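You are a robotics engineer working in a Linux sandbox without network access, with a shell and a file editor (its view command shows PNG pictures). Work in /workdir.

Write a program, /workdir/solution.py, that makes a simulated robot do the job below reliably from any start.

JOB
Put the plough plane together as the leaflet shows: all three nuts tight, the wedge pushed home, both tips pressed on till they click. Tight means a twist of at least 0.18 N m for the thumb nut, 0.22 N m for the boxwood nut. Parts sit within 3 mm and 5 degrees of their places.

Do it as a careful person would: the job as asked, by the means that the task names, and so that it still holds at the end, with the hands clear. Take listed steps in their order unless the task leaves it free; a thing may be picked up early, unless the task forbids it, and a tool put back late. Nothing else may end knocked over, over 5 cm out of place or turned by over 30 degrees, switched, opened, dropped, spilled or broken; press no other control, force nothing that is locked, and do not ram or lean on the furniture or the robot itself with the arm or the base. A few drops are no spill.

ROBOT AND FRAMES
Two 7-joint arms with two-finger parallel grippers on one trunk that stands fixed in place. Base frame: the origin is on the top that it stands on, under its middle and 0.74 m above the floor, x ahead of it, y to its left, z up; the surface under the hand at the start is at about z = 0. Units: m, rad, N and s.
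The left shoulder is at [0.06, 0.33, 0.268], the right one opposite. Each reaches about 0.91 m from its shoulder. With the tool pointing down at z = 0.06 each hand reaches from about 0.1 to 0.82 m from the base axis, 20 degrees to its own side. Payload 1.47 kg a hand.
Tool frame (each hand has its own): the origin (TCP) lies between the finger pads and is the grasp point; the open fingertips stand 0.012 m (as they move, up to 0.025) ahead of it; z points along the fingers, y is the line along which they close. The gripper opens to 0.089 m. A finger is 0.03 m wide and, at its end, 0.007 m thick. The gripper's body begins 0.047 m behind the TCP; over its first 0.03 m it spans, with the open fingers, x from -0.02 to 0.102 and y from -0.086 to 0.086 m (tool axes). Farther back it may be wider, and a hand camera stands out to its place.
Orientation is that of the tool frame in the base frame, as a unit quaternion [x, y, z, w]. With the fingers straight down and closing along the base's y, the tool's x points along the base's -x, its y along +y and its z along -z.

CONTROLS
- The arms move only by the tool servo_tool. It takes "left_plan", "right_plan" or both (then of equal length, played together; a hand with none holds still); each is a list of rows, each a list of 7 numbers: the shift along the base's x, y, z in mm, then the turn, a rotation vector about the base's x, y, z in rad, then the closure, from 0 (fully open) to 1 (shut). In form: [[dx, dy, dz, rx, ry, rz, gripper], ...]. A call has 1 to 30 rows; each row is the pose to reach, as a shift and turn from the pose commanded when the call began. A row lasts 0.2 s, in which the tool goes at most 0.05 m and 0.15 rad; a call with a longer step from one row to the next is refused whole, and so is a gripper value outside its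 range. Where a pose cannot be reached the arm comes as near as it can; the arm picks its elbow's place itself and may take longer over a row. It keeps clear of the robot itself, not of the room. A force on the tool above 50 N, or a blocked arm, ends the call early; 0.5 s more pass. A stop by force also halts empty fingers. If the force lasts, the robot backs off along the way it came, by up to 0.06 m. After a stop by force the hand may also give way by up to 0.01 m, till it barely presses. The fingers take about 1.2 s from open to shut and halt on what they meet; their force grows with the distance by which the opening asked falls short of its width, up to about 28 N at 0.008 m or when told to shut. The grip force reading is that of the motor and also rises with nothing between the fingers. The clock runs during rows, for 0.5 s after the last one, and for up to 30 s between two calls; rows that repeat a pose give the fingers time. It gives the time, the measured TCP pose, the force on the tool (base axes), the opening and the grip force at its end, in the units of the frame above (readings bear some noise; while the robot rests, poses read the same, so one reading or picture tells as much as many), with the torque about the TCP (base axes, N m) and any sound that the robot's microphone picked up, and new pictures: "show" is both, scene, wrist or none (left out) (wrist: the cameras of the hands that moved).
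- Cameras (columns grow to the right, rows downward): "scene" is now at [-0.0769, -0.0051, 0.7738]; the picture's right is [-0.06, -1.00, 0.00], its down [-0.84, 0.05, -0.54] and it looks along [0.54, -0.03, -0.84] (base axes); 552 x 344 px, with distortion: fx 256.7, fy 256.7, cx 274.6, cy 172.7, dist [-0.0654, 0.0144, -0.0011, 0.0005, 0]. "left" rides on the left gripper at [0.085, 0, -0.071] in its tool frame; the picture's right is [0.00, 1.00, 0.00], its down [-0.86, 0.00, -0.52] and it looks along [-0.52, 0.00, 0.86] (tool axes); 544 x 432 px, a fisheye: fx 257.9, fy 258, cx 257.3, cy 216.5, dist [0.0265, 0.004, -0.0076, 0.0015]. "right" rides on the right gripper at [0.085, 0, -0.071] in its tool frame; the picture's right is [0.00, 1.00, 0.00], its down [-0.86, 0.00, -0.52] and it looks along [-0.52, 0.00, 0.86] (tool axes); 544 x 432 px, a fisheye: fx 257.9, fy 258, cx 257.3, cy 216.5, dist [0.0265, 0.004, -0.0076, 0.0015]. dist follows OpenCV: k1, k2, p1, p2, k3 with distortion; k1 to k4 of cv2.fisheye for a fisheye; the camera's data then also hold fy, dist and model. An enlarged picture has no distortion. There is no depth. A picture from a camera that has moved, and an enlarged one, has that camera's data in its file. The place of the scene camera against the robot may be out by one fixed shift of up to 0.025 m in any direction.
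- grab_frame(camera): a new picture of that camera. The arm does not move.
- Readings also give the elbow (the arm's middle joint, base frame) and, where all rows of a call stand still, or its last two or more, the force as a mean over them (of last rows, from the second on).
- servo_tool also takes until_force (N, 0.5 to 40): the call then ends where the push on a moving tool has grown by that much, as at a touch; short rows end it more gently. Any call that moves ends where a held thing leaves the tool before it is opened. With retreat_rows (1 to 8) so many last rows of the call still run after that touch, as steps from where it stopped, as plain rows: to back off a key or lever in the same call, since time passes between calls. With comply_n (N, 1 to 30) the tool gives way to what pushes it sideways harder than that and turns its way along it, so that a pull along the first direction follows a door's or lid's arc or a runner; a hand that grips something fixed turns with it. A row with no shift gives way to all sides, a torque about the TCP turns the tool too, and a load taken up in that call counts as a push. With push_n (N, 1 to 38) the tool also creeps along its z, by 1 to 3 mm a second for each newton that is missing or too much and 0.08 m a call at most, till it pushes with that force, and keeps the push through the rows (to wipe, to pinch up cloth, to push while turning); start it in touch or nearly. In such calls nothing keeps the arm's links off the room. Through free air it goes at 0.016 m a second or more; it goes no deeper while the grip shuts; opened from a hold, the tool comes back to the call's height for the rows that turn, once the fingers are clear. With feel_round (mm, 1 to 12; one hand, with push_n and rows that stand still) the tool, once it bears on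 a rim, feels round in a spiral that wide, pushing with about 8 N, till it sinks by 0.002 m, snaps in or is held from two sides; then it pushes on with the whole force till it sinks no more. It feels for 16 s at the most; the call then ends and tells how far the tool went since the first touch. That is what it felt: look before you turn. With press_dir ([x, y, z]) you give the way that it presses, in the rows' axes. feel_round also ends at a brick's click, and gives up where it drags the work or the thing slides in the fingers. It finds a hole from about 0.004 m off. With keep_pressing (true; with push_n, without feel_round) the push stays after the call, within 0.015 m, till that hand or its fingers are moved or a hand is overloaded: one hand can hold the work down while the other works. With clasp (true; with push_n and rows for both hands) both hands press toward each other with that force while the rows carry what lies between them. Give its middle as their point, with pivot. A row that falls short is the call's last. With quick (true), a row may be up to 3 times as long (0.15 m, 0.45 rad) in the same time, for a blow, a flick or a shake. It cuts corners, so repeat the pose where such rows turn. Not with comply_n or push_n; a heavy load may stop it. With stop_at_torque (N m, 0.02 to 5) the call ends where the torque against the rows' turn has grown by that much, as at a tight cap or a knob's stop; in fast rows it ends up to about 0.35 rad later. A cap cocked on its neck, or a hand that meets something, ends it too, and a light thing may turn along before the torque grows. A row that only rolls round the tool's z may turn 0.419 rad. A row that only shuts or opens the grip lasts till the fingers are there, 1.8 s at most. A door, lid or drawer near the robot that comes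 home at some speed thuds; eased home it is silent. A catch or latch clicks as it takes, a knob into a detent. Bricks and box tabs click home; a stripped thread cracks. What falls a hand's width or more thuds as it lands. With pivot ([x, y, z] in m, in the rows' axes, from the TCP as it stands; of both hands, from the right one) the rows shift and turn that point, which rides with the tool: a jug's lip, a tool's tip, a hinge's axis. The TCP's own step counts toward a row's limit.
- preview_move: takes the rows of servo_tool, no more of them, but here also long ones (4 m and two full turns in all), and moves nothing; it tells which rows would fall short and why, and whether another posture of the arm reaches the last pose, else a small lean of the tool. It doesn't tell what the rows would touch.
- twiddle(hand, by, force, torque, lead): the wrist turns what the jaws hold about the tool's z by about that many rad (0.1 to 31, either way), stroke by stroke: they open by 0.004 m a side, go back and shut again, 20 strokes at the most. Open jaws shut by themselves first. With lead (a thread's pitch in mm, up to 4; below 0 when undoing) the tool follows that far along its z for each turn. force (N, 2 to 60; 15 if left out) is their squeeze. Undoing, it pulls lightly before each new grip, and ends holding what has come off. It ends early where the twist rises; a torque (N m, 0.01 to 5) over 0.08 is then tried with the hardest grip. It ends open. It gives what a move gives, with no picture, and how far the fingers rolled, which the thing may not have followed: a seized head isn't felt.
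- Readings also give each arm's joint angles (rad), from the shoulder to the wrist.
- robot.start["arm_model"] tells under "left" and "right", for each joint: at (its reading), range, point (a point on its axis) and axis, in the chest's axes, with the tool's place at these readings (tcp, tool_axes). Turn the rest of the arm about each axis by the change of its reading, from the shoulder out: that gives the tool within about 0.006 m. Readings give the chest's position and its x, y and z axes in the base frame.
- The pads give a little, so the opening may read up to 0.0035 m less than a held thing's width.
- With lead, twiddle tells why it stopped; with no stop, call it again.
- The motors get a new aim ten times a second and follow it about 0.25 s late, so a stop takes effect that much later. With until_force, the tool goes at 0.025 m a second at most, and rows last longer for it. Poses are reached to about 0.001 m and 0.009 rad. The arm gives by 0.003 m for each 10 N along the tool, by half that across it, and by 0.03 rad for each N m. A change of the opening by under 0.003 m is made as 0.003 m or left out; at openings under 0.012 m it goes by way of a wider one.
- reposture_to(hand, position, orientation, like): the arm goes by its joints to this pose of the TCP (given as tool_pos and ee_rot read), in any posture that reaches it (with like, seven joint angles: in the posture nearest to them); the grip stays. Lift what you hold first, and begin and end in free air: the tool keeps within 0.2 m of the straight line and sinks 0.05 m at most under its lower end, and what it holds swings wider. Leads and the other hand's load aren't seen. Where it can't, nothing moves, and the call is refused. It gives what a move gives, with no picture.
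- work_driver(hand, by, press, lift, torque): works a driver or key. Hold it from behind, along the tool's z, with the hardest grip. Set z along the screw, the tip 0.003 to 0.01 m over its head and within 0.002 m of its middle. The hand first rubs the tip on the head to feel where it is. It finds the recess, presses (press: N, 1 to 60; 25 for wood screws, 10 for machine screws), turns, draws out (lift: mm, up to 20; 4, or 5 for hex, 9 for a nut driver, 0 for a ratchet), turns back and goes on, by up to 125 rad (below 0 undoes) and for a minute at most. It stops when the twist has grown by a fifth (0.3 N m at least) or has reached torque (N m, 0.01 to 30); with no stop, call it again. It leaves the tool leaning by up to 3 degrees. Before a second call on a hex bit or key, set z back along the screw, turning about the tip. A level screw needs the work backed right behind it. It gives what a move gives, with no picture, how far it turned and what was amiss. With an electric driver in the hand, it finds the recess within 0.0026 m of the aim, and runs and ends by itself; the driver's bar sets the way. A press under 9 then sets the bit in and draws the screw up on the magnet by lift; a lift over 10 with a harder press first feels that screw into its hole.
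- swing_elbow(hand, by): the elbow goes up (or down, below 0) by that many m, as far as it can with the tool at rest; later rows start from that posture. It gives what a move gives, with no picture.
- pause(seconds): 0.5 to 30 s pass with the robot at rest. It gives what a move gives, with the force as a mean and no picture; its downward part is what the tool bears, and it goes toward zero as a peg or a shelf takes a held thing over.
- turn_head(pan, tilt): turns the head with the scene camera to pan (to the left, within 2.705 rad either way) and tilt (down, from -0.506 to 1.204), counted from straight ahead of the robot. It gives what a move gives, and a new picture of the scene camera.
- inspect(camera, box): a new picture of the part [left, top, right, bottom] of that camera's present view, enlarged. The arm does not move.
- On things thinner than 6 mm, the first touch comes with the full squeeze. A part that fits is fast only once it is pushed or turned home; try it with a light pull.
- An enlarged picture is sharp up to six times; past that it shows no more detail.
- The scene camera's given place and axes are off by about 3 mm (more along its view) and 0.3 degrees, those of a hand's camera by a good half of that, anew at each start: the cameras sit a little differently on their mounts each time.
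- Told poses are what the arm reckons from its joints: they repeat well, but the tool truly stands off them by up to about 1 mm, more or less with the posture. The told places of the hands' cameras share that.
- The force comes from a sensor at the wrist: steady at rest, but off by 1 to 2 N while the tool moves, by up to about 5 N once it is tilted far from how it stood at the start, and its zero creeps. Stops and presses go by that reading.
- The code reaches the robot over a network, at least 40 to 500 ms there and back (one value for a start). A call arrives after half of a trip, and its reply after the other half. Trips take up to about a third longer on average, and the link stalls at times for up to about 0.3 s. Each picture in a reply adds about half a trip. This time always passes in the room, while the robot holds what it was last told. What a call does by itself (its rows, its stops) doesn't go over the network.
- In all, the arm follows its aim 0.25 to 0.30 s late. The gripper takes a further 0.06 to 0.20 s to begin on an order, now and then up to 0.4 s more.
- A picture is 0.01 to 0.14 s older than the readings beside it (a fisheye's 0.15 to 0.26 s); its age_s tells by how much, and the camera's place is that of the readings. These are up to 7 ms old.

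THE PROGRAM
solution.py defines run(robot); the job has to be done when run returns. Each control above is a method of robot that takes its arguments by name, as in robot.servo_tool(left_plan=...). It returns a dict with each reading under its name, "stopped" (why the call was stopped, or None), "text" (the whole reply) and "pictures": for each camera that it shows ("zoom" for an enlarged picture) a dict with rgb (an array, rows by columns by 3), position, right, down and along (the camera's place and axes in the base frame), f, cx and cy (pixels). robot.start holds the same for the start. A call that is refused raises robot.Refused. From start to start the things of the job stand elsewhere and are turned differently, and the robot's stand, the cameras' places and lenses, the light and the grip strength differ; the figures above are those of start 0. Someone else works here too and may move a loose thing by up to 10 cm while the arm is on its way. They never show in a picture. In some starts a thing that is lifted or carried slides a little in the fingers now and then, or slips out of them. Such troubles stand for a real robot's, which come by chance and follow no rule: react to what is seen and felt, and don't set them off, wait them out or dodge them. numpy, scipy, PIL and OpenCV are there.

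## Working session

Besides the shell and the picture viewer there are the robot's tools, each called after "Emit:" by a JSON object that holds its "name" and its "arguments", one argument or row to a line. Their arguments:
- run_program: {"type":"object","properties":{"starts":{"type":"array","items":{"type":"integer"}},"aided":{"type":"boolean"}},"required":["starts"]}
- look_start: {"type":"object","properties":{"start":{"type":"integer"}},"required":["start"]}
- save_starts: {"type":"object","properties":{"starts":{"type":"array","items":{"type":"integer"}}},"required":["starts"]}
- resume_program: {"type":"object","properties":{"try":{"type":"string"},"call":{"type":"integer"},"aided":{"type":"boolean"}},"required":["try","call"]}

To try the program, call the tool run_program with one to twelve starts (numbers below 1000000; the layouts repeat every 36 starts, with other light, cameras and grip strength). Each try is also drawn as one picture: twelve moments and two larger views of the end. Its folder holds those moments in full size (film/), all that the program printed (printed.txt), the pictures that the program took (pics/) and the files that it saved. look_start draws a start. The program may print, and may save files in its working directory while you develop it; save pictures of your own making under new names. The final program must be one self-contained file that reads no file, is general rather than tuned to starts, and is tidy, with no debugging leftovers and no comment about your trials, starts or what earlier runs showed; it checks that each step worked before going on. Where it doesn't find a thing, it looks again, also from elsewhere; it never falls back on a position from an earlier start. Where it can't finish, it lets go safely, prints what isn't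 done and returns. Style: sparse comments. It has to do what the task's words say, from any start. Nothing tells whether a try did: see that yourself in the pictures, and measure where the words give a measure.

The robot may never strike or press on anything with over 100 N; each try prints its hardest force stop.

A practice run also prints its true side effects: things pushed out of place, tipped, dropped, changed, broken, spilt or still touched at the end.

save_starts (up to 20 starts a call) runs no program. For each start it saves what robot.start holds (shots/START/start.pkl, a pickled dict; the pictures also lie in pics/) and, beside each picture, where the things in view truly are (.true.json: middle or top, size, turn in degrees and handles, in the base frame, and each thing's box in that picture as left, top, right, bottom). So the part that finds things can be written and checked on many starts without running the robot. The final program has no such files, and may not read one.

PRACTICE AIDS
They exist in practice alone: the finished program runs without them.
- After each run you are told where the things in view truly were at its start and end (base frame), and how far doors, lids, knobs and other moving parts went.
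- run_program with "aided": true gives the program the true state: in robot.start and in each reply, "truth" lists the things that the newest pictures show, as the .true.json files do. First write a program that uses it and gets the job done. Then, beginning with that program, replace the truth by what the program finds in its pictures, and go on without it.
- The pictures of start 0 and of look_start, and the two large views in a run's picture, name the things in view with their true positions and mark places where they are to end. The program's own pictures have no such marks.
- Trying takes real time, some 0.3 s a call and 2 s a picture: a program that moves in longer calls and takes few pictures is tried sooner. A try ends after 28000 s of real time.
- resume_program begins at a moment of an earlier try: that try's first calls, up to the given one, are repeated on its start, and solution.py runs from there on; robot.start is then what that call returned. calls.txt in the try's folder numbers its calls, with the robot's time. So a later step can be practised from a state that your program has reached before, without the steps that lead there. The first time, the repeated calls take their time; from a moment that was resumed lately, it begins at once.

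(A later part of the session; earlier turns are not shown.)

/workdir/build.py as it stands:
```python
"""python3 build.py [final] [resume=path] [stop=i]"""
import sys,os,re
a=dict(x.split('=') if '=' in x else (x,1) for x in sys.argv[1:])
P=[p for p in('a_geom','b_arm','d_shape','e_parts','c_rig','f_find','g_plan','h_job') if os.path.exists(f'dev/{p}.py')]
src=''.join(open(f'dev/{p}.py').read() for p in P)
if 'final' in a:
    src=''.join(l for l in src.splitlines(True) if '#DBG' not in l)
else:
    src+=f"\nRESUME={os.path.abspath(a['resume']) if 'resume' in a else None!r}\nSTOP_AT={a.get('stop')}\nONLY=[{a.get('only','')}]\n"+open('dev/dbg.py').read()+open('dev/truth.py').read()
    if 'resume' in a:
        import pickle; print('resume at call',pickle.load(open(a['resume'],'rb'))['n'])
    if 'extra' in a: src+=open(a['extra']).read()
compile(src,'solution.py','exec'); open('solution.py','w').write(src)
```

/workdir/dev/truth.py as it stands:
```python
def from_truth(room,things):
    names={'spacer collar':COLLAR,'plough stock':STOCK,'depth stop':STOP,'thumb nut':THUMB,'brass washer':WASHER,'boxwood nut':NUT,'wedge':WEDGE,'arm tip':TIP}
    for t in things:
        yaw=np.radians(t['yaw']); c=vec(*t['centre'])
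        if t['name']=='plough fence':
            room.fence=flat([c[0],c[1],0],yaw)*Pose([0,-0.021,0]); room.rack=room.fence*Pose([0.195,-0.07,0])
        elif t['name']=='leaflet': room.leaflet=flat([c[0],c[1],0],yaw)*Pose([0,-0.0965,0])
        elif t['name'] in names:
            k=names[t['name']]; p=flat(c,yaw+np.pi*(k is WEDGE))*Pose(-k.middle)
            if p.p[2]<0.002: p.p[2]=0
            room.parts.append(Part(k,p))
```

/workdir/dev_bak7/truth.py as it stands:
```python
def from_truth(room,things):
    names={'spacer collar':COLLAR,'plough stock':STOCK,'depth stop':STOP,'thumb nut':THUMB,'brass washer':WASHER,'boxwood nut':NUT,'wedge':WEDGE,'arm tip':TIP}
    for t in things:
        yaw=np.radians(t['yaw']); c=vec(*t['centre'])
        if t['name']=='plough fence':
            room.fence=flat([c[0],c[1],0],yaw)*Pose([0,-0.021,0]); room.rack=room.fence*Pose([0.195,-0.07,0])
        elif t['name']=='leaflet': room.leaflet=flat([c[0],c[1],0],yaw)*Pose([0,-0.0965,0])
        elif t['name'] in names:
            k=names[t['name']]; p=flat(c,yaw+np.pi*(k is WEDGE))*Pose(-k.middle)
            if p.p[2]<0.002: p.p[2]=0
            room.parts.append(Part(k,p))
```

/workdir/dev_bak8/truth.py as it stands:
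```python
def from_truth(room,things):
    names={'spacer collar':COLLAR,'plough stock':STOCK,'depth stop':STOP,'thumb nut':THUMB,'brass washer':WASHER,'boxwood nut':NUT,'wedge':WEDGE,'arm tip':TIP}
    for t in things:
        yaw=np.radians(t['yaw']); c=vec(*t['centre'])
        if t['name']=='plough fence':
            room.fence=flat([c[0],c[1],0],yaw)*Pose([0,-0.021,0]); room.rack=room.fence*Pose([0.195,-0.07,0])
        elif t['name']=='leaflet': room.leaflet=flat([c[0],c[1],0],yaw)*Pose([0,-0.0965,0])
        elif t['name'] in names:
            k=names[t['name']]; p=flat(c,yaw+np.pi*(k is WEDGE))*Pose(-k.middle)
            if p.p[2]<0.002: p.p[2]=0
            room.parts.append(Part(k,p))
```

View /workdir/runs/050_start233/film.png

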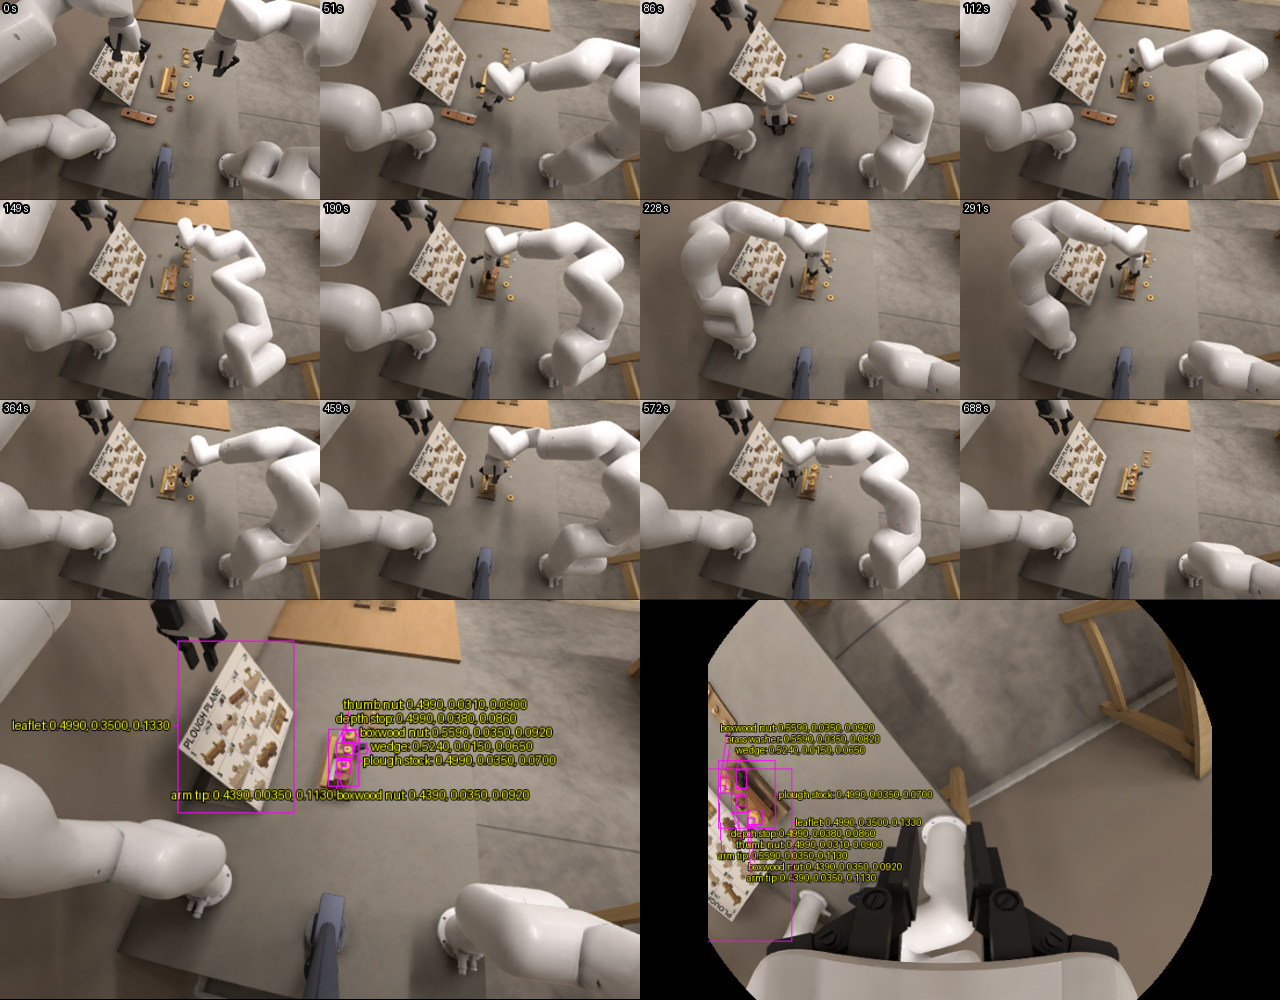

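```bash
cd /workdir; export OMP_NUM_THREADS=1; python3 build.py; wc -l solution.py
```

```text
2386 solution.py
```

Emit:
{"name": "run_program", "arguments": {
  "starts": [238,244,245,246,247,248,249,250,251,252,253,254]
}}

```text
start 238: the program ran to its end; ended at 605 s after 273 calls; force stops 0; side effects: none; picture: runs/051_start238/film.png
truly, at the start (base frame, m): plough stock middle [0.715, 0.113, 0.02], turned 85.0 degrees; wedge middle [0.606, 0.114, 0.006], turned 79.0 degrees; depth stop middle [0.376, -0.145, 0.009], turned 150.0 degrees; spacer collar middle [0.833, -0.048, 0.006], turned 105.0 degrees; brass washer middle [0.305, 0.035, 0.019], turned -180.0 degrees; spacer collar middle [0.516, 0.097, 0.006], turned 4.0 degrees; brass washer middle [0.25, 0.035, 0.019], turned -180.0 degrees; thumb nut middle [0.337, 0.159, 0.008], turned 168.0 degrees; boxwood nut middle [0.218, -0.155, 0.008], turned -17.0 degrees; arm tip middle [0.08, -0.128, 0.009], turned 82.0 degrees; boxwood nut middle [0.468, -0.141, 0.008], turned 12.0 degrees; arm tip middle [0.559, -0.151, 0.009], turned -146.0 degrees; leaflet middle [0.528, -0.343, 0.133], turned -172.0 degrees; plough fence middle [0.5, -0.056, 0.061], turned -180.0 degrees
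truly, at the end (base frame, m): plough stock middle [0.499, -0.035, 0.07], turned -180.0 degrees; wedge middle [0.474, -0.015, 0.065], turned -50.0 degrees; depth stop middle [0.499, -0.038, 0.086], turned 180.0 degrees; spacer collar middle [0.44, -0.035, 0.044], turned 121.0 degrees; brass washer middle [0.56, -0.036, 0.082], turned -165.0 degrees; spacer collar middle [0.56, -0.035, 0.044], turned 4.0 degrees; brass washer middle [0.44, -0.036, 0.082], turned -164.0 degrees; thumb nut middle [0.499, -0.031, 0.09], turned -60.0 degrees; boxwood nut middle [0.439, -0.035, 0.092], turned 152.0 degrees; arm tip middle [0.439, -0.035, 0.113], turned 158.0 degrees; boxwood nut middle [0.559, -0.035, 0.092], turned -164.0 degrees; arm tip middle [0.559, -0.035, 0.113], turned -123.0 degrees; leaflet middle [0.528, -0.343, 0.133], turned -172.0 degrees
The plough plane is assembled.

start 244: the program ran to its end; ended at 662 s after 285 calls; force stops 0; side effects: none; picture: runs/051_start244/film.png
truly, at the start (base frame, m): plough stock middle [0.689, 0.094, 0.02], turned 80.0 degrees; wedge middle [0.479, 0.103, 0.006], turned -104.0 degrees; depth stop middle [0.329, -0.2, 0.009], turned -145.0 degrees; spacer collar middle [0.725, -0.13, 0.006], turned -55.0 degrees; brass washer middle [0.305, 0.035, 0.019], turned -180.0 degrees; spacer collar middle [0.805, -0.215, 0.006], turned 145.0 degrees; brass washer middle [0.25, 0.035, 0.019], turned -180.0 degrees; thumb nut middle [0.399, 0.107, 0.008], turned 10.0 degrees; boxwood nut middle [0.15, -0.088, 0.008], turned -86.0 degrees; arm tip middle [0.439, -0.137, 0.009], turned 116.0 degrees; boxwood nut middle [0.24, -0.022, 0.008], turned 75.0 degrees; arm tip middle [0.301, 0.104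, 0.009], turned 177.0 degrees; leaflet middle [0.493, -0.357, 0.133], turned 178.0 degrees; plough fence middle [0.5, -0.056, 0.061], turned -180.0 degrees
truly, at the end (base frame, m): plough stock middle [0.501, -0.035, 0.07], turned -180.0 degrees; wedge middle [0.476, -0.015, 0.065], turned -50.0 degrees; depth stop middle [0.501, -0.037, 0.086], turned 180.0 degrees; spacer collar middle [0.561, -0.036, 0.044], turned -38.0 degrees; brass washer middle [0.561, -0.035, 0.082], turned -165.0 degrees; brass washer middle [0.441, -0.036, 0.082], turned -164.0 degrees; thumb nut middle [0.501, -0.031, 0.09], turned 141.0 degrees; boxwood nut middle [0.441, -0.035, 0.092], turned 86.0 degrees; arm tip middle [0.561, -0.035, 0.113], turned 161.0 degrees; boxwood nut middle [0.561, -0.035, 0.092], turned -106.0 degrees; arm tip middle [0.441, -0.035, 0.113], turned 178.0 degrees; leaflet middle [0.493, -0.357, 0.133], turned 178.0 degrees
With the boxwood nut: the boxwood nut was not caught by the fingers.
The plough plane is assembled.

start 245: the program ran to its end; ended at 595 s after 325 calls; force stops 0; side effects: none; picture: runs/051_start245/film.png
truly, at the start (base frame, m): plough stock middle [0.749, -0.078, 0.02], turned 32.0 degrees; wedge middle [0.49, -0.198, 0.006], turned -40.0 degrees; depth stop middle [0.436, 0.027, 0.021], turned -7.0 degrees; spacer collar middle [0.352, -0.151, 0.006], turned 60.0 degrees; brass washer middle [0.305, 0.035, 0.019], turned -180.0 degrees; spacer collar middle [0.425, 0.033, 0.006], turned 128.0 degrees; brass washer middle [0.25, 0.035, 0.019], turned 180.0 degrees; thumb nut middle [0.354, 0.123, 0.008], turned 30.0 degrees; boxwood nut middle [0.186, -0.228, 0.008], turned 85.0 degrees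; arm tip middle [0.432, 0.148, 0.009], turned 44.0 degrees; boxwood nut middle [0.271, -0.042, 0.008], turned -18.0 degrees; arm tip middle [0.404, -0.128, 0.009], turned 127.0 degrees; leaflet middle [0.491, -0.375, 0.133], turned 179.0 degrees; plough fence middle [0.5, -0.056, 0.061], turned 180.0 degrees
truly, at the end (base frame, m): plough stock middle [0.749, -0.078, 0.02], turned 32.0 degrees; wedge middle [0.49, -0.198, 0.006], turned -40.0 degrees; depth stop middle [0.506, 0.091, 0.021], turned 46.0 degrees; spacer collar middle [0.559, -0.034, 0.044], turned -7.0 degrees; brass washer middle [0.305, 0.035, 0.019], turned -180.0 degrees; spacer collar middle [0.496, 0.087, 0.006], turned -176.0 degrees; brass washer middle [0.25, 0.035, 0.019], turned 180.0 degrees; thumb nut middle [0.354, 0.123, 0.008], turned 30.0 degrees; boxwood nut middle [0.186, -0.228, 0.008], turned 85.0 degrees; arm tip middle [0.432, 0.148, 0.009], turned 44.0 degrees; boxwood nut middle [0.271, -0.042, 0.008], turned -18.0 degrees; arm tip middle [0.404, -0.128, 0.009], turned 127.0 degrees; leaflet middle [0.491, -0.375, 0.133], turned 179.0 degrees
With the spacer collar: the spacer collar is not where it was.
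With the spacer collar: the spacer collar cannot be made out.
With the spacer collar: the spacer collar cannot be made out.
With the spacer collar: the spacer collar is not where it was.
With the spacer collar: no hand can get at the spacer collar.
With the spacer collar: the spacer collar is not where it was.
With the spacer collar: no hand can get at the spacer collar.
With the spacer collar: the spacer collar is not where it was.
With the spacer collar: the spacer collar is not where it was.
With the spacer collar: the spacer collar was not caught by the fingers.
Stopped: no spacer collar is to be seen. Not done: spacer collar, stock, depth stop, thumb nut, brass washer, brass washer, boxwood nut, boxwood nut, wedge, arm tip, arm tip.

start 246: the program ran to its end; ended at 736 s after 330 calls; force stops 0; side effects: none; picture: runs/051_start246/film.png
truly, at the start (base frame, m): plough stock middle [0.295, -0.117, 0.02], turned 88.0 degrees; wedge middle [0.126, -0.039, 0.006], turned -27.0 degrees; depth stop middle [0.597, 0.184, 0.009], turned -141.0 degrees; spacer collar middle [0.267, 0.098, 0.006], turned -174.0 degrees; brass washer middle [0.695, -0.035, 0.019], turned 0.0 degrees; spacer collar middle [0.499, -0.049, 0.006], turned -1.0 degrees; brass washer middle [0.75, -0.035, 0.019], turned 0.0 degrees; thumb nut middle [0.604, 0.233, 0.008], turned -166.0 degrees; boxwood nut middle [0.393, -0.098, 0.008], turned -135.0 degrees; arm tip middle [0.351, 0.142, 0.009], turned 134.0 degrees; boxwood nut middle [0.494, 0.214, 0.008], turned -92.0 degrees; arm tip middle [0.514, -0.102, 0.009], turned -99.0 degrees; leaflet middle [0.48, 0.374, 0.133], turned -2.0 degrees; plough fence middle [0.5, 0.056, 0.061], turned 0.0 degrees
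truly, at the end (base frame, m): plough stock middle [0.499, 0.036, 0.07], turned 0.0 degrees; wedge middle [0.524, 0.015, 0.065], turned 130.0 degrees; depth stop middle [0.5, 0.038, 0.086], turned 0.0 degrees; spacer collar middle [0.56, 0.036, 0.044], turned 156.0 degrees; brass washer middle [0.44, 0.035, 0.082], turned 17.0 degrees; spacer collar middle [0.439, 0.036, 0.044], turned 18.0 degrees; brass washer middle [0.56, 0.035, 0.082], turned 13.0 degrees; thumb nut middle [0.499, 0.031, 0.09], turned -114.0 degrees; boxwood nut middle [0.439, 0.035, 0.092], turned 22.0 degrees; arm tip middle [0.559, 0.035, 0.113], turned 104.0 degrees; boxwood nut middle [0.559, 0.035, 0.092], turned 50.0 degrees; arm tip middle [0.439, 0.035, 0.113], turned -84.0 degrees; leaflet middle [0.48, 0.374, 0.133], turned -2.0 degrees
With the thumb nut: the part slipped out of the fingers.
With the wedge: the part slipped out of the fingers.
The plough plane is assembled.

start 247: the program ran to its end; ended at 711 s after 312 calls; force stops 0; side effects: none; picture: runs/051_start247/film.png
truly, at the start (base frame, m): plough stock middle [0.695, 0.188, 0.02], turned 33.0 degrees; wedge middle [0.624, 0.032, 0.006], turned -12.0 degrees; depth stop middle [0.242, -0.23, 0.009], turned -62.0 degrees; spacer collar middle [0.838, 0.033, 0.006], turned -89.0 degrees; brass washer middle [0.305, 0.035, 0.019], turned -180.0 degrees; spacer collar middle [0.597, -0.176, 0.006], turned -128.0 degrees; brass washer middle [0.25, 0.035, 0.019], turned -180.0 degrees; thumb nut middle [0.32, -0.023, 0.008], turned 79.0 degrees; boxwood nut middle [0.477, -0.135, 0.008], turned 172.0 degrees; arm tip middle [0.491, 0.045, 0.009], turned 75.0 degrees; boxwood nut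 middle [0.382, 0.05, 0.008], turned -48.0 degrees; arm tip middle [0.364, -0.183, 0.009], turned 178.0 degrees; plough fence middle [0.5, -0.056, 0.061], turned -180.0 degrees; leaflet middle [0.566, -0.36, 0.133], turned 175.0 degrees
truly, at the end (base frame, m): plough stock middle [0.5, -0.035, 0.07], turned -180.0 degrees; wedge middle [0.475, -0.015, 0.065], turned -50.0 degrees; depth stop middle [0.5, -0.038, 0.086], turned -180.0 degrees; spacer collar middle [0.44, -0.035, 0.044], turned -114.0 degrees; brass washer middle [0.56, -0.036, 0.082], turned -165.0 degrees; spacer collar middle [0.56, -0.036, 0.044], turned -150.0 degrees; brass washer middle [0.44, -0.035, 0.082], turned -165.0 degrees; thumb nut middle [0.5, -0.031, 0.09], turned -105.0 degrees; boxwood nut middle [0.56, -0.035, 0.092], turned 12.0 degrees; arm tip middle [0.56, -0.035, 0.113], turned 0.0 degrees; boxwood nut middle [0.44, -0.035, 0.092], turned 78.0 degrees; arm tip middle [0.44, -0.035, 0.113], turned 163.0 degrees; leaflet middle [0.566, -0.36, 0.133], turned 175.0 degrees
With the spacer collar: the spacer collar was not caught by the fingers.
The plough plane is assembled.

start 248: the program ran to its end; ended at 721 s after 325 calls; force stops 0; side effects: none; picture: runs/051_start248/film.png
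truly, at the start (base frame, m): plough stock middle [0.796, 0.014, 0.02], turned -165.0 degrees; wedge middle [0.565, -0.181, 0.006], turned 4.0 degrees; depth stop middle [0.34, -0.049, 0.009], turned -51.0 degrees; spacer collar middle [0.634, 0.026, 0.006], turned -176.0 degrees; brass washer middle [0.305, 0.035, 0.019], turned -180.0 degrees; spacer collar middle [0.675, -0.123, 0.006], turned -174.0 degrees; brass washer middle [0.25, 0.035, 0.019], turned 180.0 degrees; thumb nut middle [0.52, 0.028, 0.008], turned 115.0 degrees; boxwood nut middle [0.384, -0.14, 0.008], turned -129.0 degrees; arm tip middle [0.46, -0.12, 0.009], turned 66.0 degrees; boxwood nut middle [0.23, -0.08, 0.008], turned 152.0 degrees; arm tip middle [0.433, 0.02, 0.009], turned 75.0 degrees; leaflet middle [0.516, -0.346, 0.133], turned -172.0 degrees; plough fence middle [0.5, -0.056, 0.061], turned 180.0 degrees
truly, at the end (base frame, m): plough stock middle [0.5, -0.036, 0.07], turned -180.0 degrees; wedge middle [0.475, -0.015, 0.065], turned -50.0 degrees; depth stop middle [0.5, -0.038, 0.086], turned 180.0 degrees; spacer collar middle [0.561, -0.035, 0.044], turned 124.0 degrees; brass washer middle [0.561, -0.035, 0.082], turned -165.0 degrees; spacer collar middle [0.441, -0.035, 0.044], turned 172.0 degrees; brass washer middle [0.441, -0.036, 0.082], turned -164.0 degrees; thumb nut middle [0.5, -0.032, 0.09], turned 141.0 degrees; boxwood nut middle [0.561, -0.035, 0.092], turned 73.0 degrees; arm tip middle [0.561, -0.035, 0.113], turned 126.0 degrees; boxwood nut middle [0.441, -0.036, 0.092], turned -36.0 degrees; arm tip middle [0.441, -0.036, 0.113], turned 45.0 degrees; leaflet middle [0.516, -0.346, 0.133], turned -172.0 degrees
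With the arm tip: the arm tip was not caught by the fingers.
With the arm tip: the arm tip was not caught by the fingers.
The plough plane is assembled.

start 249: the program ran to its end; ended at 628 s after 290 calls; force stops 0; side effects: none; picture: runs/051_start249/film.png
truly, at the start (base frame, m): plough stock middle [0.248, -0.093, 0.02], turned 81.0 degrees; wedge middle [0.316, 0.2, 0.006], turned 66.0 degrees; depth stop middle [0.785, 0.079, 0.009], turned 14.0 degrees; spacer collar middle [0.407, -0.052, 0.006], turned -42.0 degrees; brass washer middle [0.695, -0.035, 0.019], turned 0.0 degrees; spacer collar middle [0.153, 0.172, 0.006], turned -154.0 degrees; brass washer middle [0.75, -0.035, 0.019], turned 0.0 degrees; thumb nut middle [0.626, 0.165, 0.008], turned 105.0 degrees; boxwood nut middle [0.346, 0.071, 0.008], turned -146.0 degrees; arm tip middle [0.569, -0.022, 0.009], turned 103.0 degrees; boxwood nut middle [0.536, 0.16, 0.008], turned 62.0 degrees; arm tip middle [0.515, -0.112, 0.009], turned 7.0 degrees; plough fence middle [0.5, 0.056, 0.061], turned 0.0 degrees; leaflet middle [0.595, 0.354, 0.133], turned -1.0 degrees
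truly, at the end (base frame, m): plough stock middle [0.499, 0.035, 0.07], turned 0.0 degrees; wedge middle [0.525, 0.015, 0.065], turned 130.0 degrees; depth stop middle [0.5, 0.038, 0.086], turned 1.0 degrees; spacer collar middle [0.44, 0.035, 0.044], turned -43.0 degrees; brass washer middle [0.439, 0.035, 0.082], turned 16.0 degrees; spacer collar middle [0.56, 0.035, 0.044], turned 145.0 degrees; brass washer middle [0.559, 0.035, 0.082], turned 0.0 degrees; thumb nut middle [0.499, 0.031, 0.09], turned -142.0 degrees; boxwood nut middle [0.56, 0.035, 0.092], turned -6.0 degrees; arm tip middle [0.44, 0.035, 0.113], turned 88.0 degrees; boxwood nut middle [0.44, 0.035, 0.092], turned -157.0 degrees; arm tip middle [0.56, 0.035, 0.113], turned 7.0 degrees; leaflet middle [0.595, 0.354, 0.133], turned -1.0 degrees
With the arm tip: no hand can get at the arm tip.
The plough plane is assembled.

start 250: the program ran to its end; ended at 596 s after 273 calls; force stops 0; side effects: none; picture: runs/051_start250/film.png
truly, at the start (base frame, m): plough stock middle [0.695, -0.066, 0.02], turned 96.0 degrees; wedge middle [0.505, 0.124, 0.006], turned 156.0 degrees; depth stop middle [0.363, -0.156, 0.009], turned 178.0 degrees; spacer collar middle [0.75, 0.085, 0.006], turned 33.0 degrees; brass washer middle [0.205, 0.035, 0.019], turned -180.0 degrees; spacer collar middle [0.644, 0.126, 0.006], turned 59.0 degrees; brass washer middle [0.15, 0.035, 0.019], turned -180.0 degrees; thumb nut middle [0.256, 0.042, 0.008], turned 60.0 degrees; boxwood nut middle [0.1, 0.125, 0.008], turned -46.0 degrees; arm tip middle [0.434, -0.143, 0.009], turned 122.0 degrees; boxwood nut middle [0.214, -0.125, 0.008], turned -153.0 degrees; arm tip middle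 [0.348, 0.039, 0.009], turned 6.0 degrees; leaflet middle [0.477, -0.361, 0.133], turned 175.0 degrees; plough fence middle [0.4, -0.056, 0.061], turned -180.0 degrees
truly, at the end (base frame, m): plough stock middle [0.401, -0.035, 0.07], turned 179.0 degrees; wedge middle [0.376, -0.014, 0.065], turned -51.0 degrees; depth stop middle [0.401, -0.038, 0.086], turned 179.0 degrees; spacer collar middle [0.341, -0.035, 0.044], turned -12.0 degrees; brass washer middle [0.46, -0.036, 0.082], turned 180.0 degrees; spacer collar middle [0.461, -0.035, 0.044], turned 29.0 degrees; brass washer middle [0.341, -0.035, 0.082], turned 148.0 degrees; thumb nut middle [0.401, -0.031, 0.09], turned 131.0 degrees; boxwood nut middle [0.341, -0.035, 0.092], turned 109.0 degrees; arm tip middle [0.341, -0.035, 0.113], turned 107.0 degrees; boxwood nut middle [0.461, -0.035, 0.092], turned 19.0 degrees; arm tip middle [0.461, -0.035, 0.113], turned -69.0 degrees; leaflet middle [0.477, -0.361, 0.133], turned 175.0 degrees
The plough plane is assembled.

start 251: the program ran to its end; ended at 656 s after 272 calls; force stops 0; side effects: none; picture: runs/051_start251/film.png
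truly, at the start (base frame, m): plough stock middle [0.356, -0.141, 0.02], turned 3.0 degrees; wedge middle [0.19, 0.138, 0.006], turned 44.0 degrees; depth stop middle [0.554, 0.209, 0.019], turned 17.0 degrees; spacer collar middle [0.57, -0.042, 0.006], turned -159.0 degrees; brass washer middle [0.695, -0.035, 0.019], turned 0.0 degrees; spacer collar middle [0.471, 0.227, 0.006], turned -106.0 degrees; brass washer middle [0.75, -0.035, 0.019], turned 0.0 degrees; thumb nut middle [0.567, 0.189, 0.008], turned -71.0 degrees; boxwood nut middle [0.777, 0.294, 0.008], turned -150.0 degrees; arm tip middle [0.439, -0.041, 0.009], turned -127.0 degrees; boxwood nut middle [0.635, 0.179, 0.008], turned -22.0 degrees; arm tip middle [0.499, 0.17, 0.009], turned -87.0 degrees; plough fence middle [0.5, 0.056, 0.061], turned 0.0 degrees; leaflet middle [0.436, 0.376, 0.133], turned 2.0 degrees
truly, at the end (base frame, m): plough stock middle [0.499, 0.036, 0.07], turned 0.0 degrees; wedge middle [0.524, 0.015, 0.065], turned 130.0 degrees; depth stop middle [0.499, 0.038, 0.086], turned 0.0 degrees; spacer collar middle [0.44, 0.036, 0.044], turned -144.0 degrees; brass washer middle [0.44, 0.036, 0.082], turned 16.0 degrees; spacer collar middle [0.56, 0.036, 0.044], turned -121.0 degrees; brass washer middle [0.559, 0.035, 0.082], turned 1.0 degrees; thumb nut middle [0.499, 0.031, 0.09], turned 45.0 degrees; boxwood nut middle [0.559, 0.036, 0.092], turned -41.0 degrees; arm tip middle [0.439, 0.036, 0.113], turned -22.0 degrees; boxwood nut middle [0.439, 0.036, 0.092], turned 90.0 degrees; arm tip middle [0.559, 0.036, 0.113], turned -102.0 degrees; leaflet middle [0.436, 0.376, 0.133], turned 2.0 degrees
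The plough plane is assembled.

start 252: the program ran to its end; ended at 838 s after 391 calls; force stops 0; side effects: none; picture: runs/051_start252/film.png
truly, at the start (base frame, m): plough stock middle [0.263, -0.154, 0.02], turned 114.0 degrees; wedge middle [0.143, 0.099, 0.006], turned 92.0 degrees; depth stop middle [0.709, 0.167, 0.009], turned -152.0 degrees; spacer collar middle [0.521, -0.037, 0.006], turned -166.0 degrees; brass washer middle [0.695, -0.035, 0.019], turned 0.0 degrees; spacer collar middle [0.48, -0.15, 0.006], turned -21.0 degrees; brass washer middle [0.75, -0.035, 0.019], turned 0.0 degrees; thumb nut middle [0.793, -0.181, 0.008], turned 29.0 degrees; boxwood nut middle [0.631, -0.142, 0.008], turned 112.0 degrees; arm tip middle [0.605, 0.191, 0.009], turned 164.0 degrees; boxwood nut middle [0.67, 0.168, 0.008], turned 92.0 degrees; leaflet middle [0.596, 0.364, 0.133], turned 3.0 degrees; plough fence middle [0.5, 0.056, 0.061], turned 0.0 degrees
truly, at the end (base frame, m): plough stock middle [0.5, 0.035, 0.07], turned 0.0 degrees; wedge middle [0.525, 0.015, 0.065], turned 130.0 degrees; depth stop middle [0.5, 0.037, 0.086], turned 0.0 degrees; spacer collar middle [0.44, 0.036, 0.044], turned 158.0 degrees; brass washer middle [0.441, 0.035, 0.082], turned 13.0 degrees; spacer collar middle [0.561, 0.035, 0.044], turned -12.0 degrees; brass washer middle [0.56, 0.035, 0.082], turned -6.0 degrees; thumb nut middle [0.5, 0.031, 0.09], turned 114.0 degrees; boxwood nut middle [0.56, 0.035, 0.092], turned -92.0 degrees; arm tip middle [0.56, 0.035, 0.113], turned 149.0 degrees; boxwood nut middle [0.44, 0.035, 0.092], turned -157.0 degrees; arm tip middle [0.44, 0.035, 0.113], turned 20.0 degrees; leaflet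 middle [0.596, 0.364, 0.133], turned 3.0 degrees
With the spacer collar: the spacer collar was not caught by the fingers.
With the brass washer: the brass washer is not on its seat.
With the brass washer: the brass washer was not caught by the fingers.
With the brass washer: the brass washer was not caught by the fingers.
The plough plane is assembled.

start 253: the program ran to its end; ended at 722 s after 320 calls; force stops 0; side effects: none; picture: runs/051_start253/film.png
truly, at the start (base frame, m): plough stock middle [0.301, 0.102, 0.02], turned 106.0 degrees; wedge middle [0.384, -0.094, 0.006], turned 62.0 degrees; depth stop middle [0.679, -0.074, 0.015], turned -129.0 degrees; spacer collar middle [0.554, -0.058, 0.006], turned 138.0 degrees; brass washer middle [0.695, -0.035, 0.019], turned 0.0 degrees; spacer collar middle [0.291, -0.197, 0.006], turned -130.0 degrees; brass washer middle [0.75, -0.035, 0.019], turned 0.0 degrees; thumb nut middle [0.569, 0.161, 0.008], turned -22.0 degrees; boxwood nut middle [0.82, 0.17, 0.008], turned 123.0 degrees; arm tip middle [0.729, -0.181, 0.009], turned -129.0 degrees; boxwood nut middle [0.642, 0.037, 0.008], turned 174.0 degrees; arm tip middle [0.505, 0.158, 0.009], turned 123.0 degrees; plough fence middle [0.5, 0.056, 0.061], turned 0.0 degrees; leaflet middle [0.422, 0.35, 0.133], turned 0.0 degrees
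truly, at the end (base frame, m): plough stock middle [0.5, 0.036, 0.07], turned 0.0 degrees; wedge middle [0.524, 0.015, 0.065], turned 130.0 degrees; depth stop middle [0.5, 0.038, 0.086], turned 0.0 degrees; spacer collar middle [0.44, 0.036, 0.044], turned 153.0 degrees; brass washer middle [0.44, 0.036, 0.082], turned 19.0 degrees; spacer collar middle [0.56, 0.035, 0.044], turned -130.0 degrees; brass washer middle [0.56, 0.036, 0.082], turned 2.0 degrees; thumb nut middle [0.5, 0.031, 0.09], turned 34.0 degrees; boxwood nut middle [0.559, 0.035, 0.092], turned -49.0 degrees; arm tip middle [0.559, 0.035, 0.113], turned -114.0 degrees; boxwood nut middle [0.439, 0.035, 0.092], turned 0.0 degrees; arm tip middle [0.439, 0.035, 0.113], turned 123.0 degrees; leaflet middle [0.422, 0.35, 0.133], turned 0.0 degrees
The plough plane is assembled.

start 254: the program ran to its end; ended at 674 s after 310 calls; force stops 0; side effects: none; picture: runs/051_start254/film.png
truly, at the start (base frame, m): plough stock middle [0.781, -0.008, 0.02], turned -13.0 degrees; wedge middle [0.681, -0.192, 0.006], turned 99.0 degrees; depth stop middle [0.129, -0.128, 0.015], turned 158.0 degrees; spacer collar middle [0.498, -0.166, 0.006], turned -98.0 degrees; brass washer middle [0.205, 0.035, 0.019], turned -180.0 degrees; spacer collar middle [0.301, -0.134, 0.006], turned -168.0 degrees; brass washer middle [0.15, 0.035, 0.019], turned -180.0 degrees; thumb nut middle [0.14, -0.16, 0.008], turned 67.0 degrees; boxwood nut middle [0.121, 0.113, 0.008], turned 94.0 degrees; arm tip middle [0.266, -0.077, 0.009], turned -89.0 degrees; boxwood nut middle [0.112, 0.205, 0.008], turned -116.0 degrees; arm tip middle [0.441, 0.02, 0.009], turned 44.0 degrees; leaflet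 middle [0.383, -0.343, 0.133], turned 176.0 degrees; plough fence middle [0.4, -0.056, 0.061], turned -180.0 degrees
truly, at the end (base frame, m): plough stock middle [0.4, -0.035, 0.07], turned 180.0 degrees; wedge middle [0.375, -0.015, 0.065], turned -50.0 degrees; depth stop middle [0.4, -0.038, 0.086], turned 180.0 degrees; spacer collar middle [0.34, -0.035, 0.044], turned -112.0 degrees; brass washer middle [0.46, -0.036, 0.082], turned -165.0 degrees; spacer collar middle [0.46, -0.036, 0.044], turned -123.0 degrees; brass washer middle [0.34, -0.035, 0.082], turned 149.0 degrees; thumb nut middle [0.4, -0.031, 0.09], turned -161.0 degrees; boxwood nut middle [0.46, -0.035, 0.092], turned -108.0 degrees; arm tip middle [0.34, -0.035, 0.113], turned 31.0 degrees; boxwood nut middle [0.34, -0.035, 0.092], turned 101.0 degrees; arm tip middle [0.46, -0.035, 0.113], turned -1.0 degrees; leaflet middle [0.383, -0.343, 0.133], turned 176.0 degrees
The plough plane is assembled.
```

```bash
cd /workdir; cut -c1-230 runs/051_start245/log.txt | grep -v "^call\|^ *$" | head -90; ls runs/051_start245 | head -100 | tr '\n' ' '
```

```text
fence [ 0.49 -0.03 -0.01] [(array([ 0.50, -0.03, -0.00]), np.float64(0.68)), (array([ 0.50, -0.04, -0.00]), np.float64(0.61))]
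  #4 t7.7 r16 servo right_plan=22 p[0.3912,-0.3189,0.4171] F[0.0,0.0,-0.1] T[0.0,-0.01,0.0] w0.0888 g0.0
  #5 t9.1 r18 servo right_plan=4 p[0.3915,-0.3293,0.4378] F[-0.1,0.1,-0.1] T[-0.02,0.0,0.0] w0.0888 g0.1
  #6 t14.2 r22 servo left_plan=22 p[0.3596,0.4199,0.3881] F[0.0,-0.1,0.0] T[0.01,0.0,0.01] w0.0888 g0.0
  #7 t16.7 r25 servo left_plan=9 p[0.3321,0.5166,0.4383] F[0.4,0.0,-0.1] T[0.0,0.05,0.0] w0.0888 g0.1
leaflet [ 0.50 -0.28 -0.00] 0.79
rack [ 0.30  0.04 -0.00] 0.77
noticed brass washer [303.29  35.66  17.00] 0.00; brass washer [248.49  35.51  17.00] 0.00; stock [749.70 -78.61   0.00] 0.76; wedge [ 489.24 -197.04    0.00] 0.87; thumb nut [352.25 123.45  -0.00] 0.92; spacer collar [ 350.56 -15
checkpoint 0 after call 15
== pick spacer collar [ 0.42  0.03 -0.00] []
calib left [ 0.25 -1.34 -2.61] 0.97
  #18 t43.4 r126 servo left_plan=20 p[0.4014,0.0343,0.0731] F[0.2,0.0,0.0] T[-0.01,0.06,-0.01] w0.0888 g0.1
  #19 t45.0 r128 servo left_plan=1 p[0.4017,0.0345,0.074] F[0.0,0.2,-0.3] T[-0.02,0.01,-0.03] w0.0455 g0.1
look spacer collar [ 2.60 -1.93  0.00] -0.0 0.45 tilt 0.0 
FAILED the spacer collar is not where it was ['pick:1870', 'take:1687', 'close_look:1632', 'lose:1620']
  #21 t48.2 r134 servo left_plan=10 p[0.4233,0.0337,0.1995] F[-0.1,0.3,0.1] T[-0.06,-0.02,0.01] w0.0455 g0.0
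noticed brass washer [303.29  35.66  17.00] 0.00; brass washer [248.49  35.51  17.00] 0.00; stock [749.70 -78.61   0.00] 0.76; wedge [ 489.24 -197.04    0.00] 0.87; thumb nut [352.25 123.45  -0.00] 0.92; spacer collar [ 350.56 -15
== pick spacer collar [0.43 0.03 0.00] []
  #26 t56.9 r163 servo left_plan=21 p[0.4337,0.0606,0.0712] F[-0.1,-0.1,0.3] T[0.01,-0.03,0.06] w0.0455 g0.1
   lie False 0.0 0.42 -1.79
   lie False 0.0 0.44 -1.8
   lie False 0.0 0.43 -1.8
   lie False 0.0 0.09 -2.31
   lie False 90.01 0.44 -2.86
   lie False 90.01 0.58 -0.0
   lie False 90.01 0.61 -0.0
   lie True 0.72 0.54 -2.81
   lie True 2.16 0.55 -2.71
   lie True 1.74 0.56 -2.66
   lie True 24.88 0.34 -1.46
   lie True 1.38 0.57 -2.74
   lie True 21.16 0.33 -2.8
   lie True 89.67 0.67 6.68
   lie True 1.21 0.56 -2.9
   lie True 179.42 0.57 -2.56
   lie True 0.67 0.53 -2.77
   lie True 2.15 0.55 -2.74
   lie True 1.67 0.57 -2.68
   lie True 0.68 0.54 -2.68
   lie True 179.45 0.56 -2.65
   lie True 0.71 0.54 -2.88
   lie True 179.55 0.56 -2.66
   lie True 1.86 0.55 -2.74
   lie True 0.71 0.54 -2.85
   lie True 0.73 0.53 -2.74
   lie True 1.54 0.57 -2.72
   lie True 0.75 0.54 -2.73
   lie True 1.94 0.55 -2.81
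look spacer collar [-8.19 -2.45 18.66] -7.02 0.58 tilt 90.01 
  #28 t66.5 r193 servo left_plan=10 p[0.4237,0.029,0.0859] F[-0.2,-0.2,0.2] T[0.03,-0.05,0.01] w0.0455 g0.1
  #29 t68.0 r195 servo left_plan=1 p[0.4236,0.029,0.0858] F[0.0,-0.1,0.0] T[0.01,-0.02,0.01] w0.0204 g0.0
   lie False 0.0 0.1 -0.0
   lie False 90.01 0.43 -4.96
   lie False 0.0 0.49 -0.94
   lie False 0.0 0.2 -0.0
   lie False 0.0 0.49 -0.94
   lie False 90.01 0.35 -9.55
   lie False 90.01 0.17 -9.71
   lie False 90.01 0.41 -5.2
   lie True 88.14 0.72 -2.31
   lie True 0.83 0.52 -1.77
   lie True 25.44 0.3 -2.78
   lie True 0.84 0.53 -1.77
   lie True 1.12 0.52 -1.5
   lie True 1.18 0.52 -1.89
look spacer collar [  9.96 -10.93   4.28] 3.58 0.63 tilt 88.14 
  #31 t76.1 r207 servo left_plan=22 p[0.4328,0.0394,0.0859] F[0.1,0.2,0.1] T[-0.06,-0.01,0.03] w0.0204 g0.0
  #32 t77.5 r209 servo left_plan=4 p[0.4337,0.0409,0.0862] F[0.0,0.1,0.0] T[-0.05,-0.01,0.03] w0.0204 g0.1
   lie False 0.0 0.15 -2.43
   lie False 88.14 0.17 -1.31
   lie False 0.0 0.34 -0.57
   lie False 0.0 0.16 -2.42
   lie False 0.0 0.13 -0.06
   lie False 90.01 0.16 -1.99
   lie False 90.01 0.18 -2.25
   lie False 90.01 0.16 -2.85
   lie True 90.18 0.26 -2.46
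   lie True 29.41 0.35 2.08
   lie True 16.79 0.32 -2.56
   lie True 32.79 0.2 0.99
   lie True 12.79 0.22 -2.37
   lie True 27.85 0.32 1.07
   lie True 43.72 0.29 -3.59
   lie True 37.22 0.21 -1.23
   lie True 40.22 0.22 -2.54
   lie True 39.47 0.24 -2.53
   lie True 53.59 0.21 -2.48
   lie True 35.03 0.23 -2.06
   lie True 76.98 0.18 -2.27
   lie True 79.98 0.24 -2.63
calls.txt ck0.pkl ck1.pkl film film.png log.txt o020_look.jpg o027_look.jpg o030_look.jpg o033_look.jpg o036_look.jpg o038_look.jpg o041_look.jpg o044_look.jpg o046_look.jpg o049_look.jpg o066_look.jpg o072_look.jpg o075_look.jpg o079_look.jpg o087_look.jpg o090_look.jpg o092_look.jpg o100_look.jpg o102_look.jpg o118_look.jpg o174_look.jpg o179_bring.jpg o185_gap.jpg o187_look.jpg pics printed.txt solution.py v001.pkl v002.pkl v003.pkl v008.pkl v009.pkl v010.pkl v011.pkl v012.pkl v013.pkl v014.pkl v015.pkl v016.pkl v017.pkl v020.pkl v022.pkl v023.pkl v024.pkl v025.pkl v027.pkl v030.pkl v033.pkl v036.pkl v038.pkl v041.pkl v044.pkl v046.pkl v049.pkl v051.pkl v052.pkl v053.pkl v054.pkl v056.pkl v057.pkl v058.pkl v059.pkl v060.pkl v061.pkl v062.pkl v063.pkl v066.pkl v068.pkl v069.pkl v072.pkl v075.pkl v079.pkl v081.pkl v082.pkl v083.pkl v084.pkl v087.pkl v090.pkl v092.pkl v100.pkl v102.pkl v104.pkl v105.pkl v106.pkl v107.pkl v109.pkl v110.pkl v111.pkl v112.pkl v113.pkl v114.pkl v115.pkl v116.pkl v118.pkl 
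```

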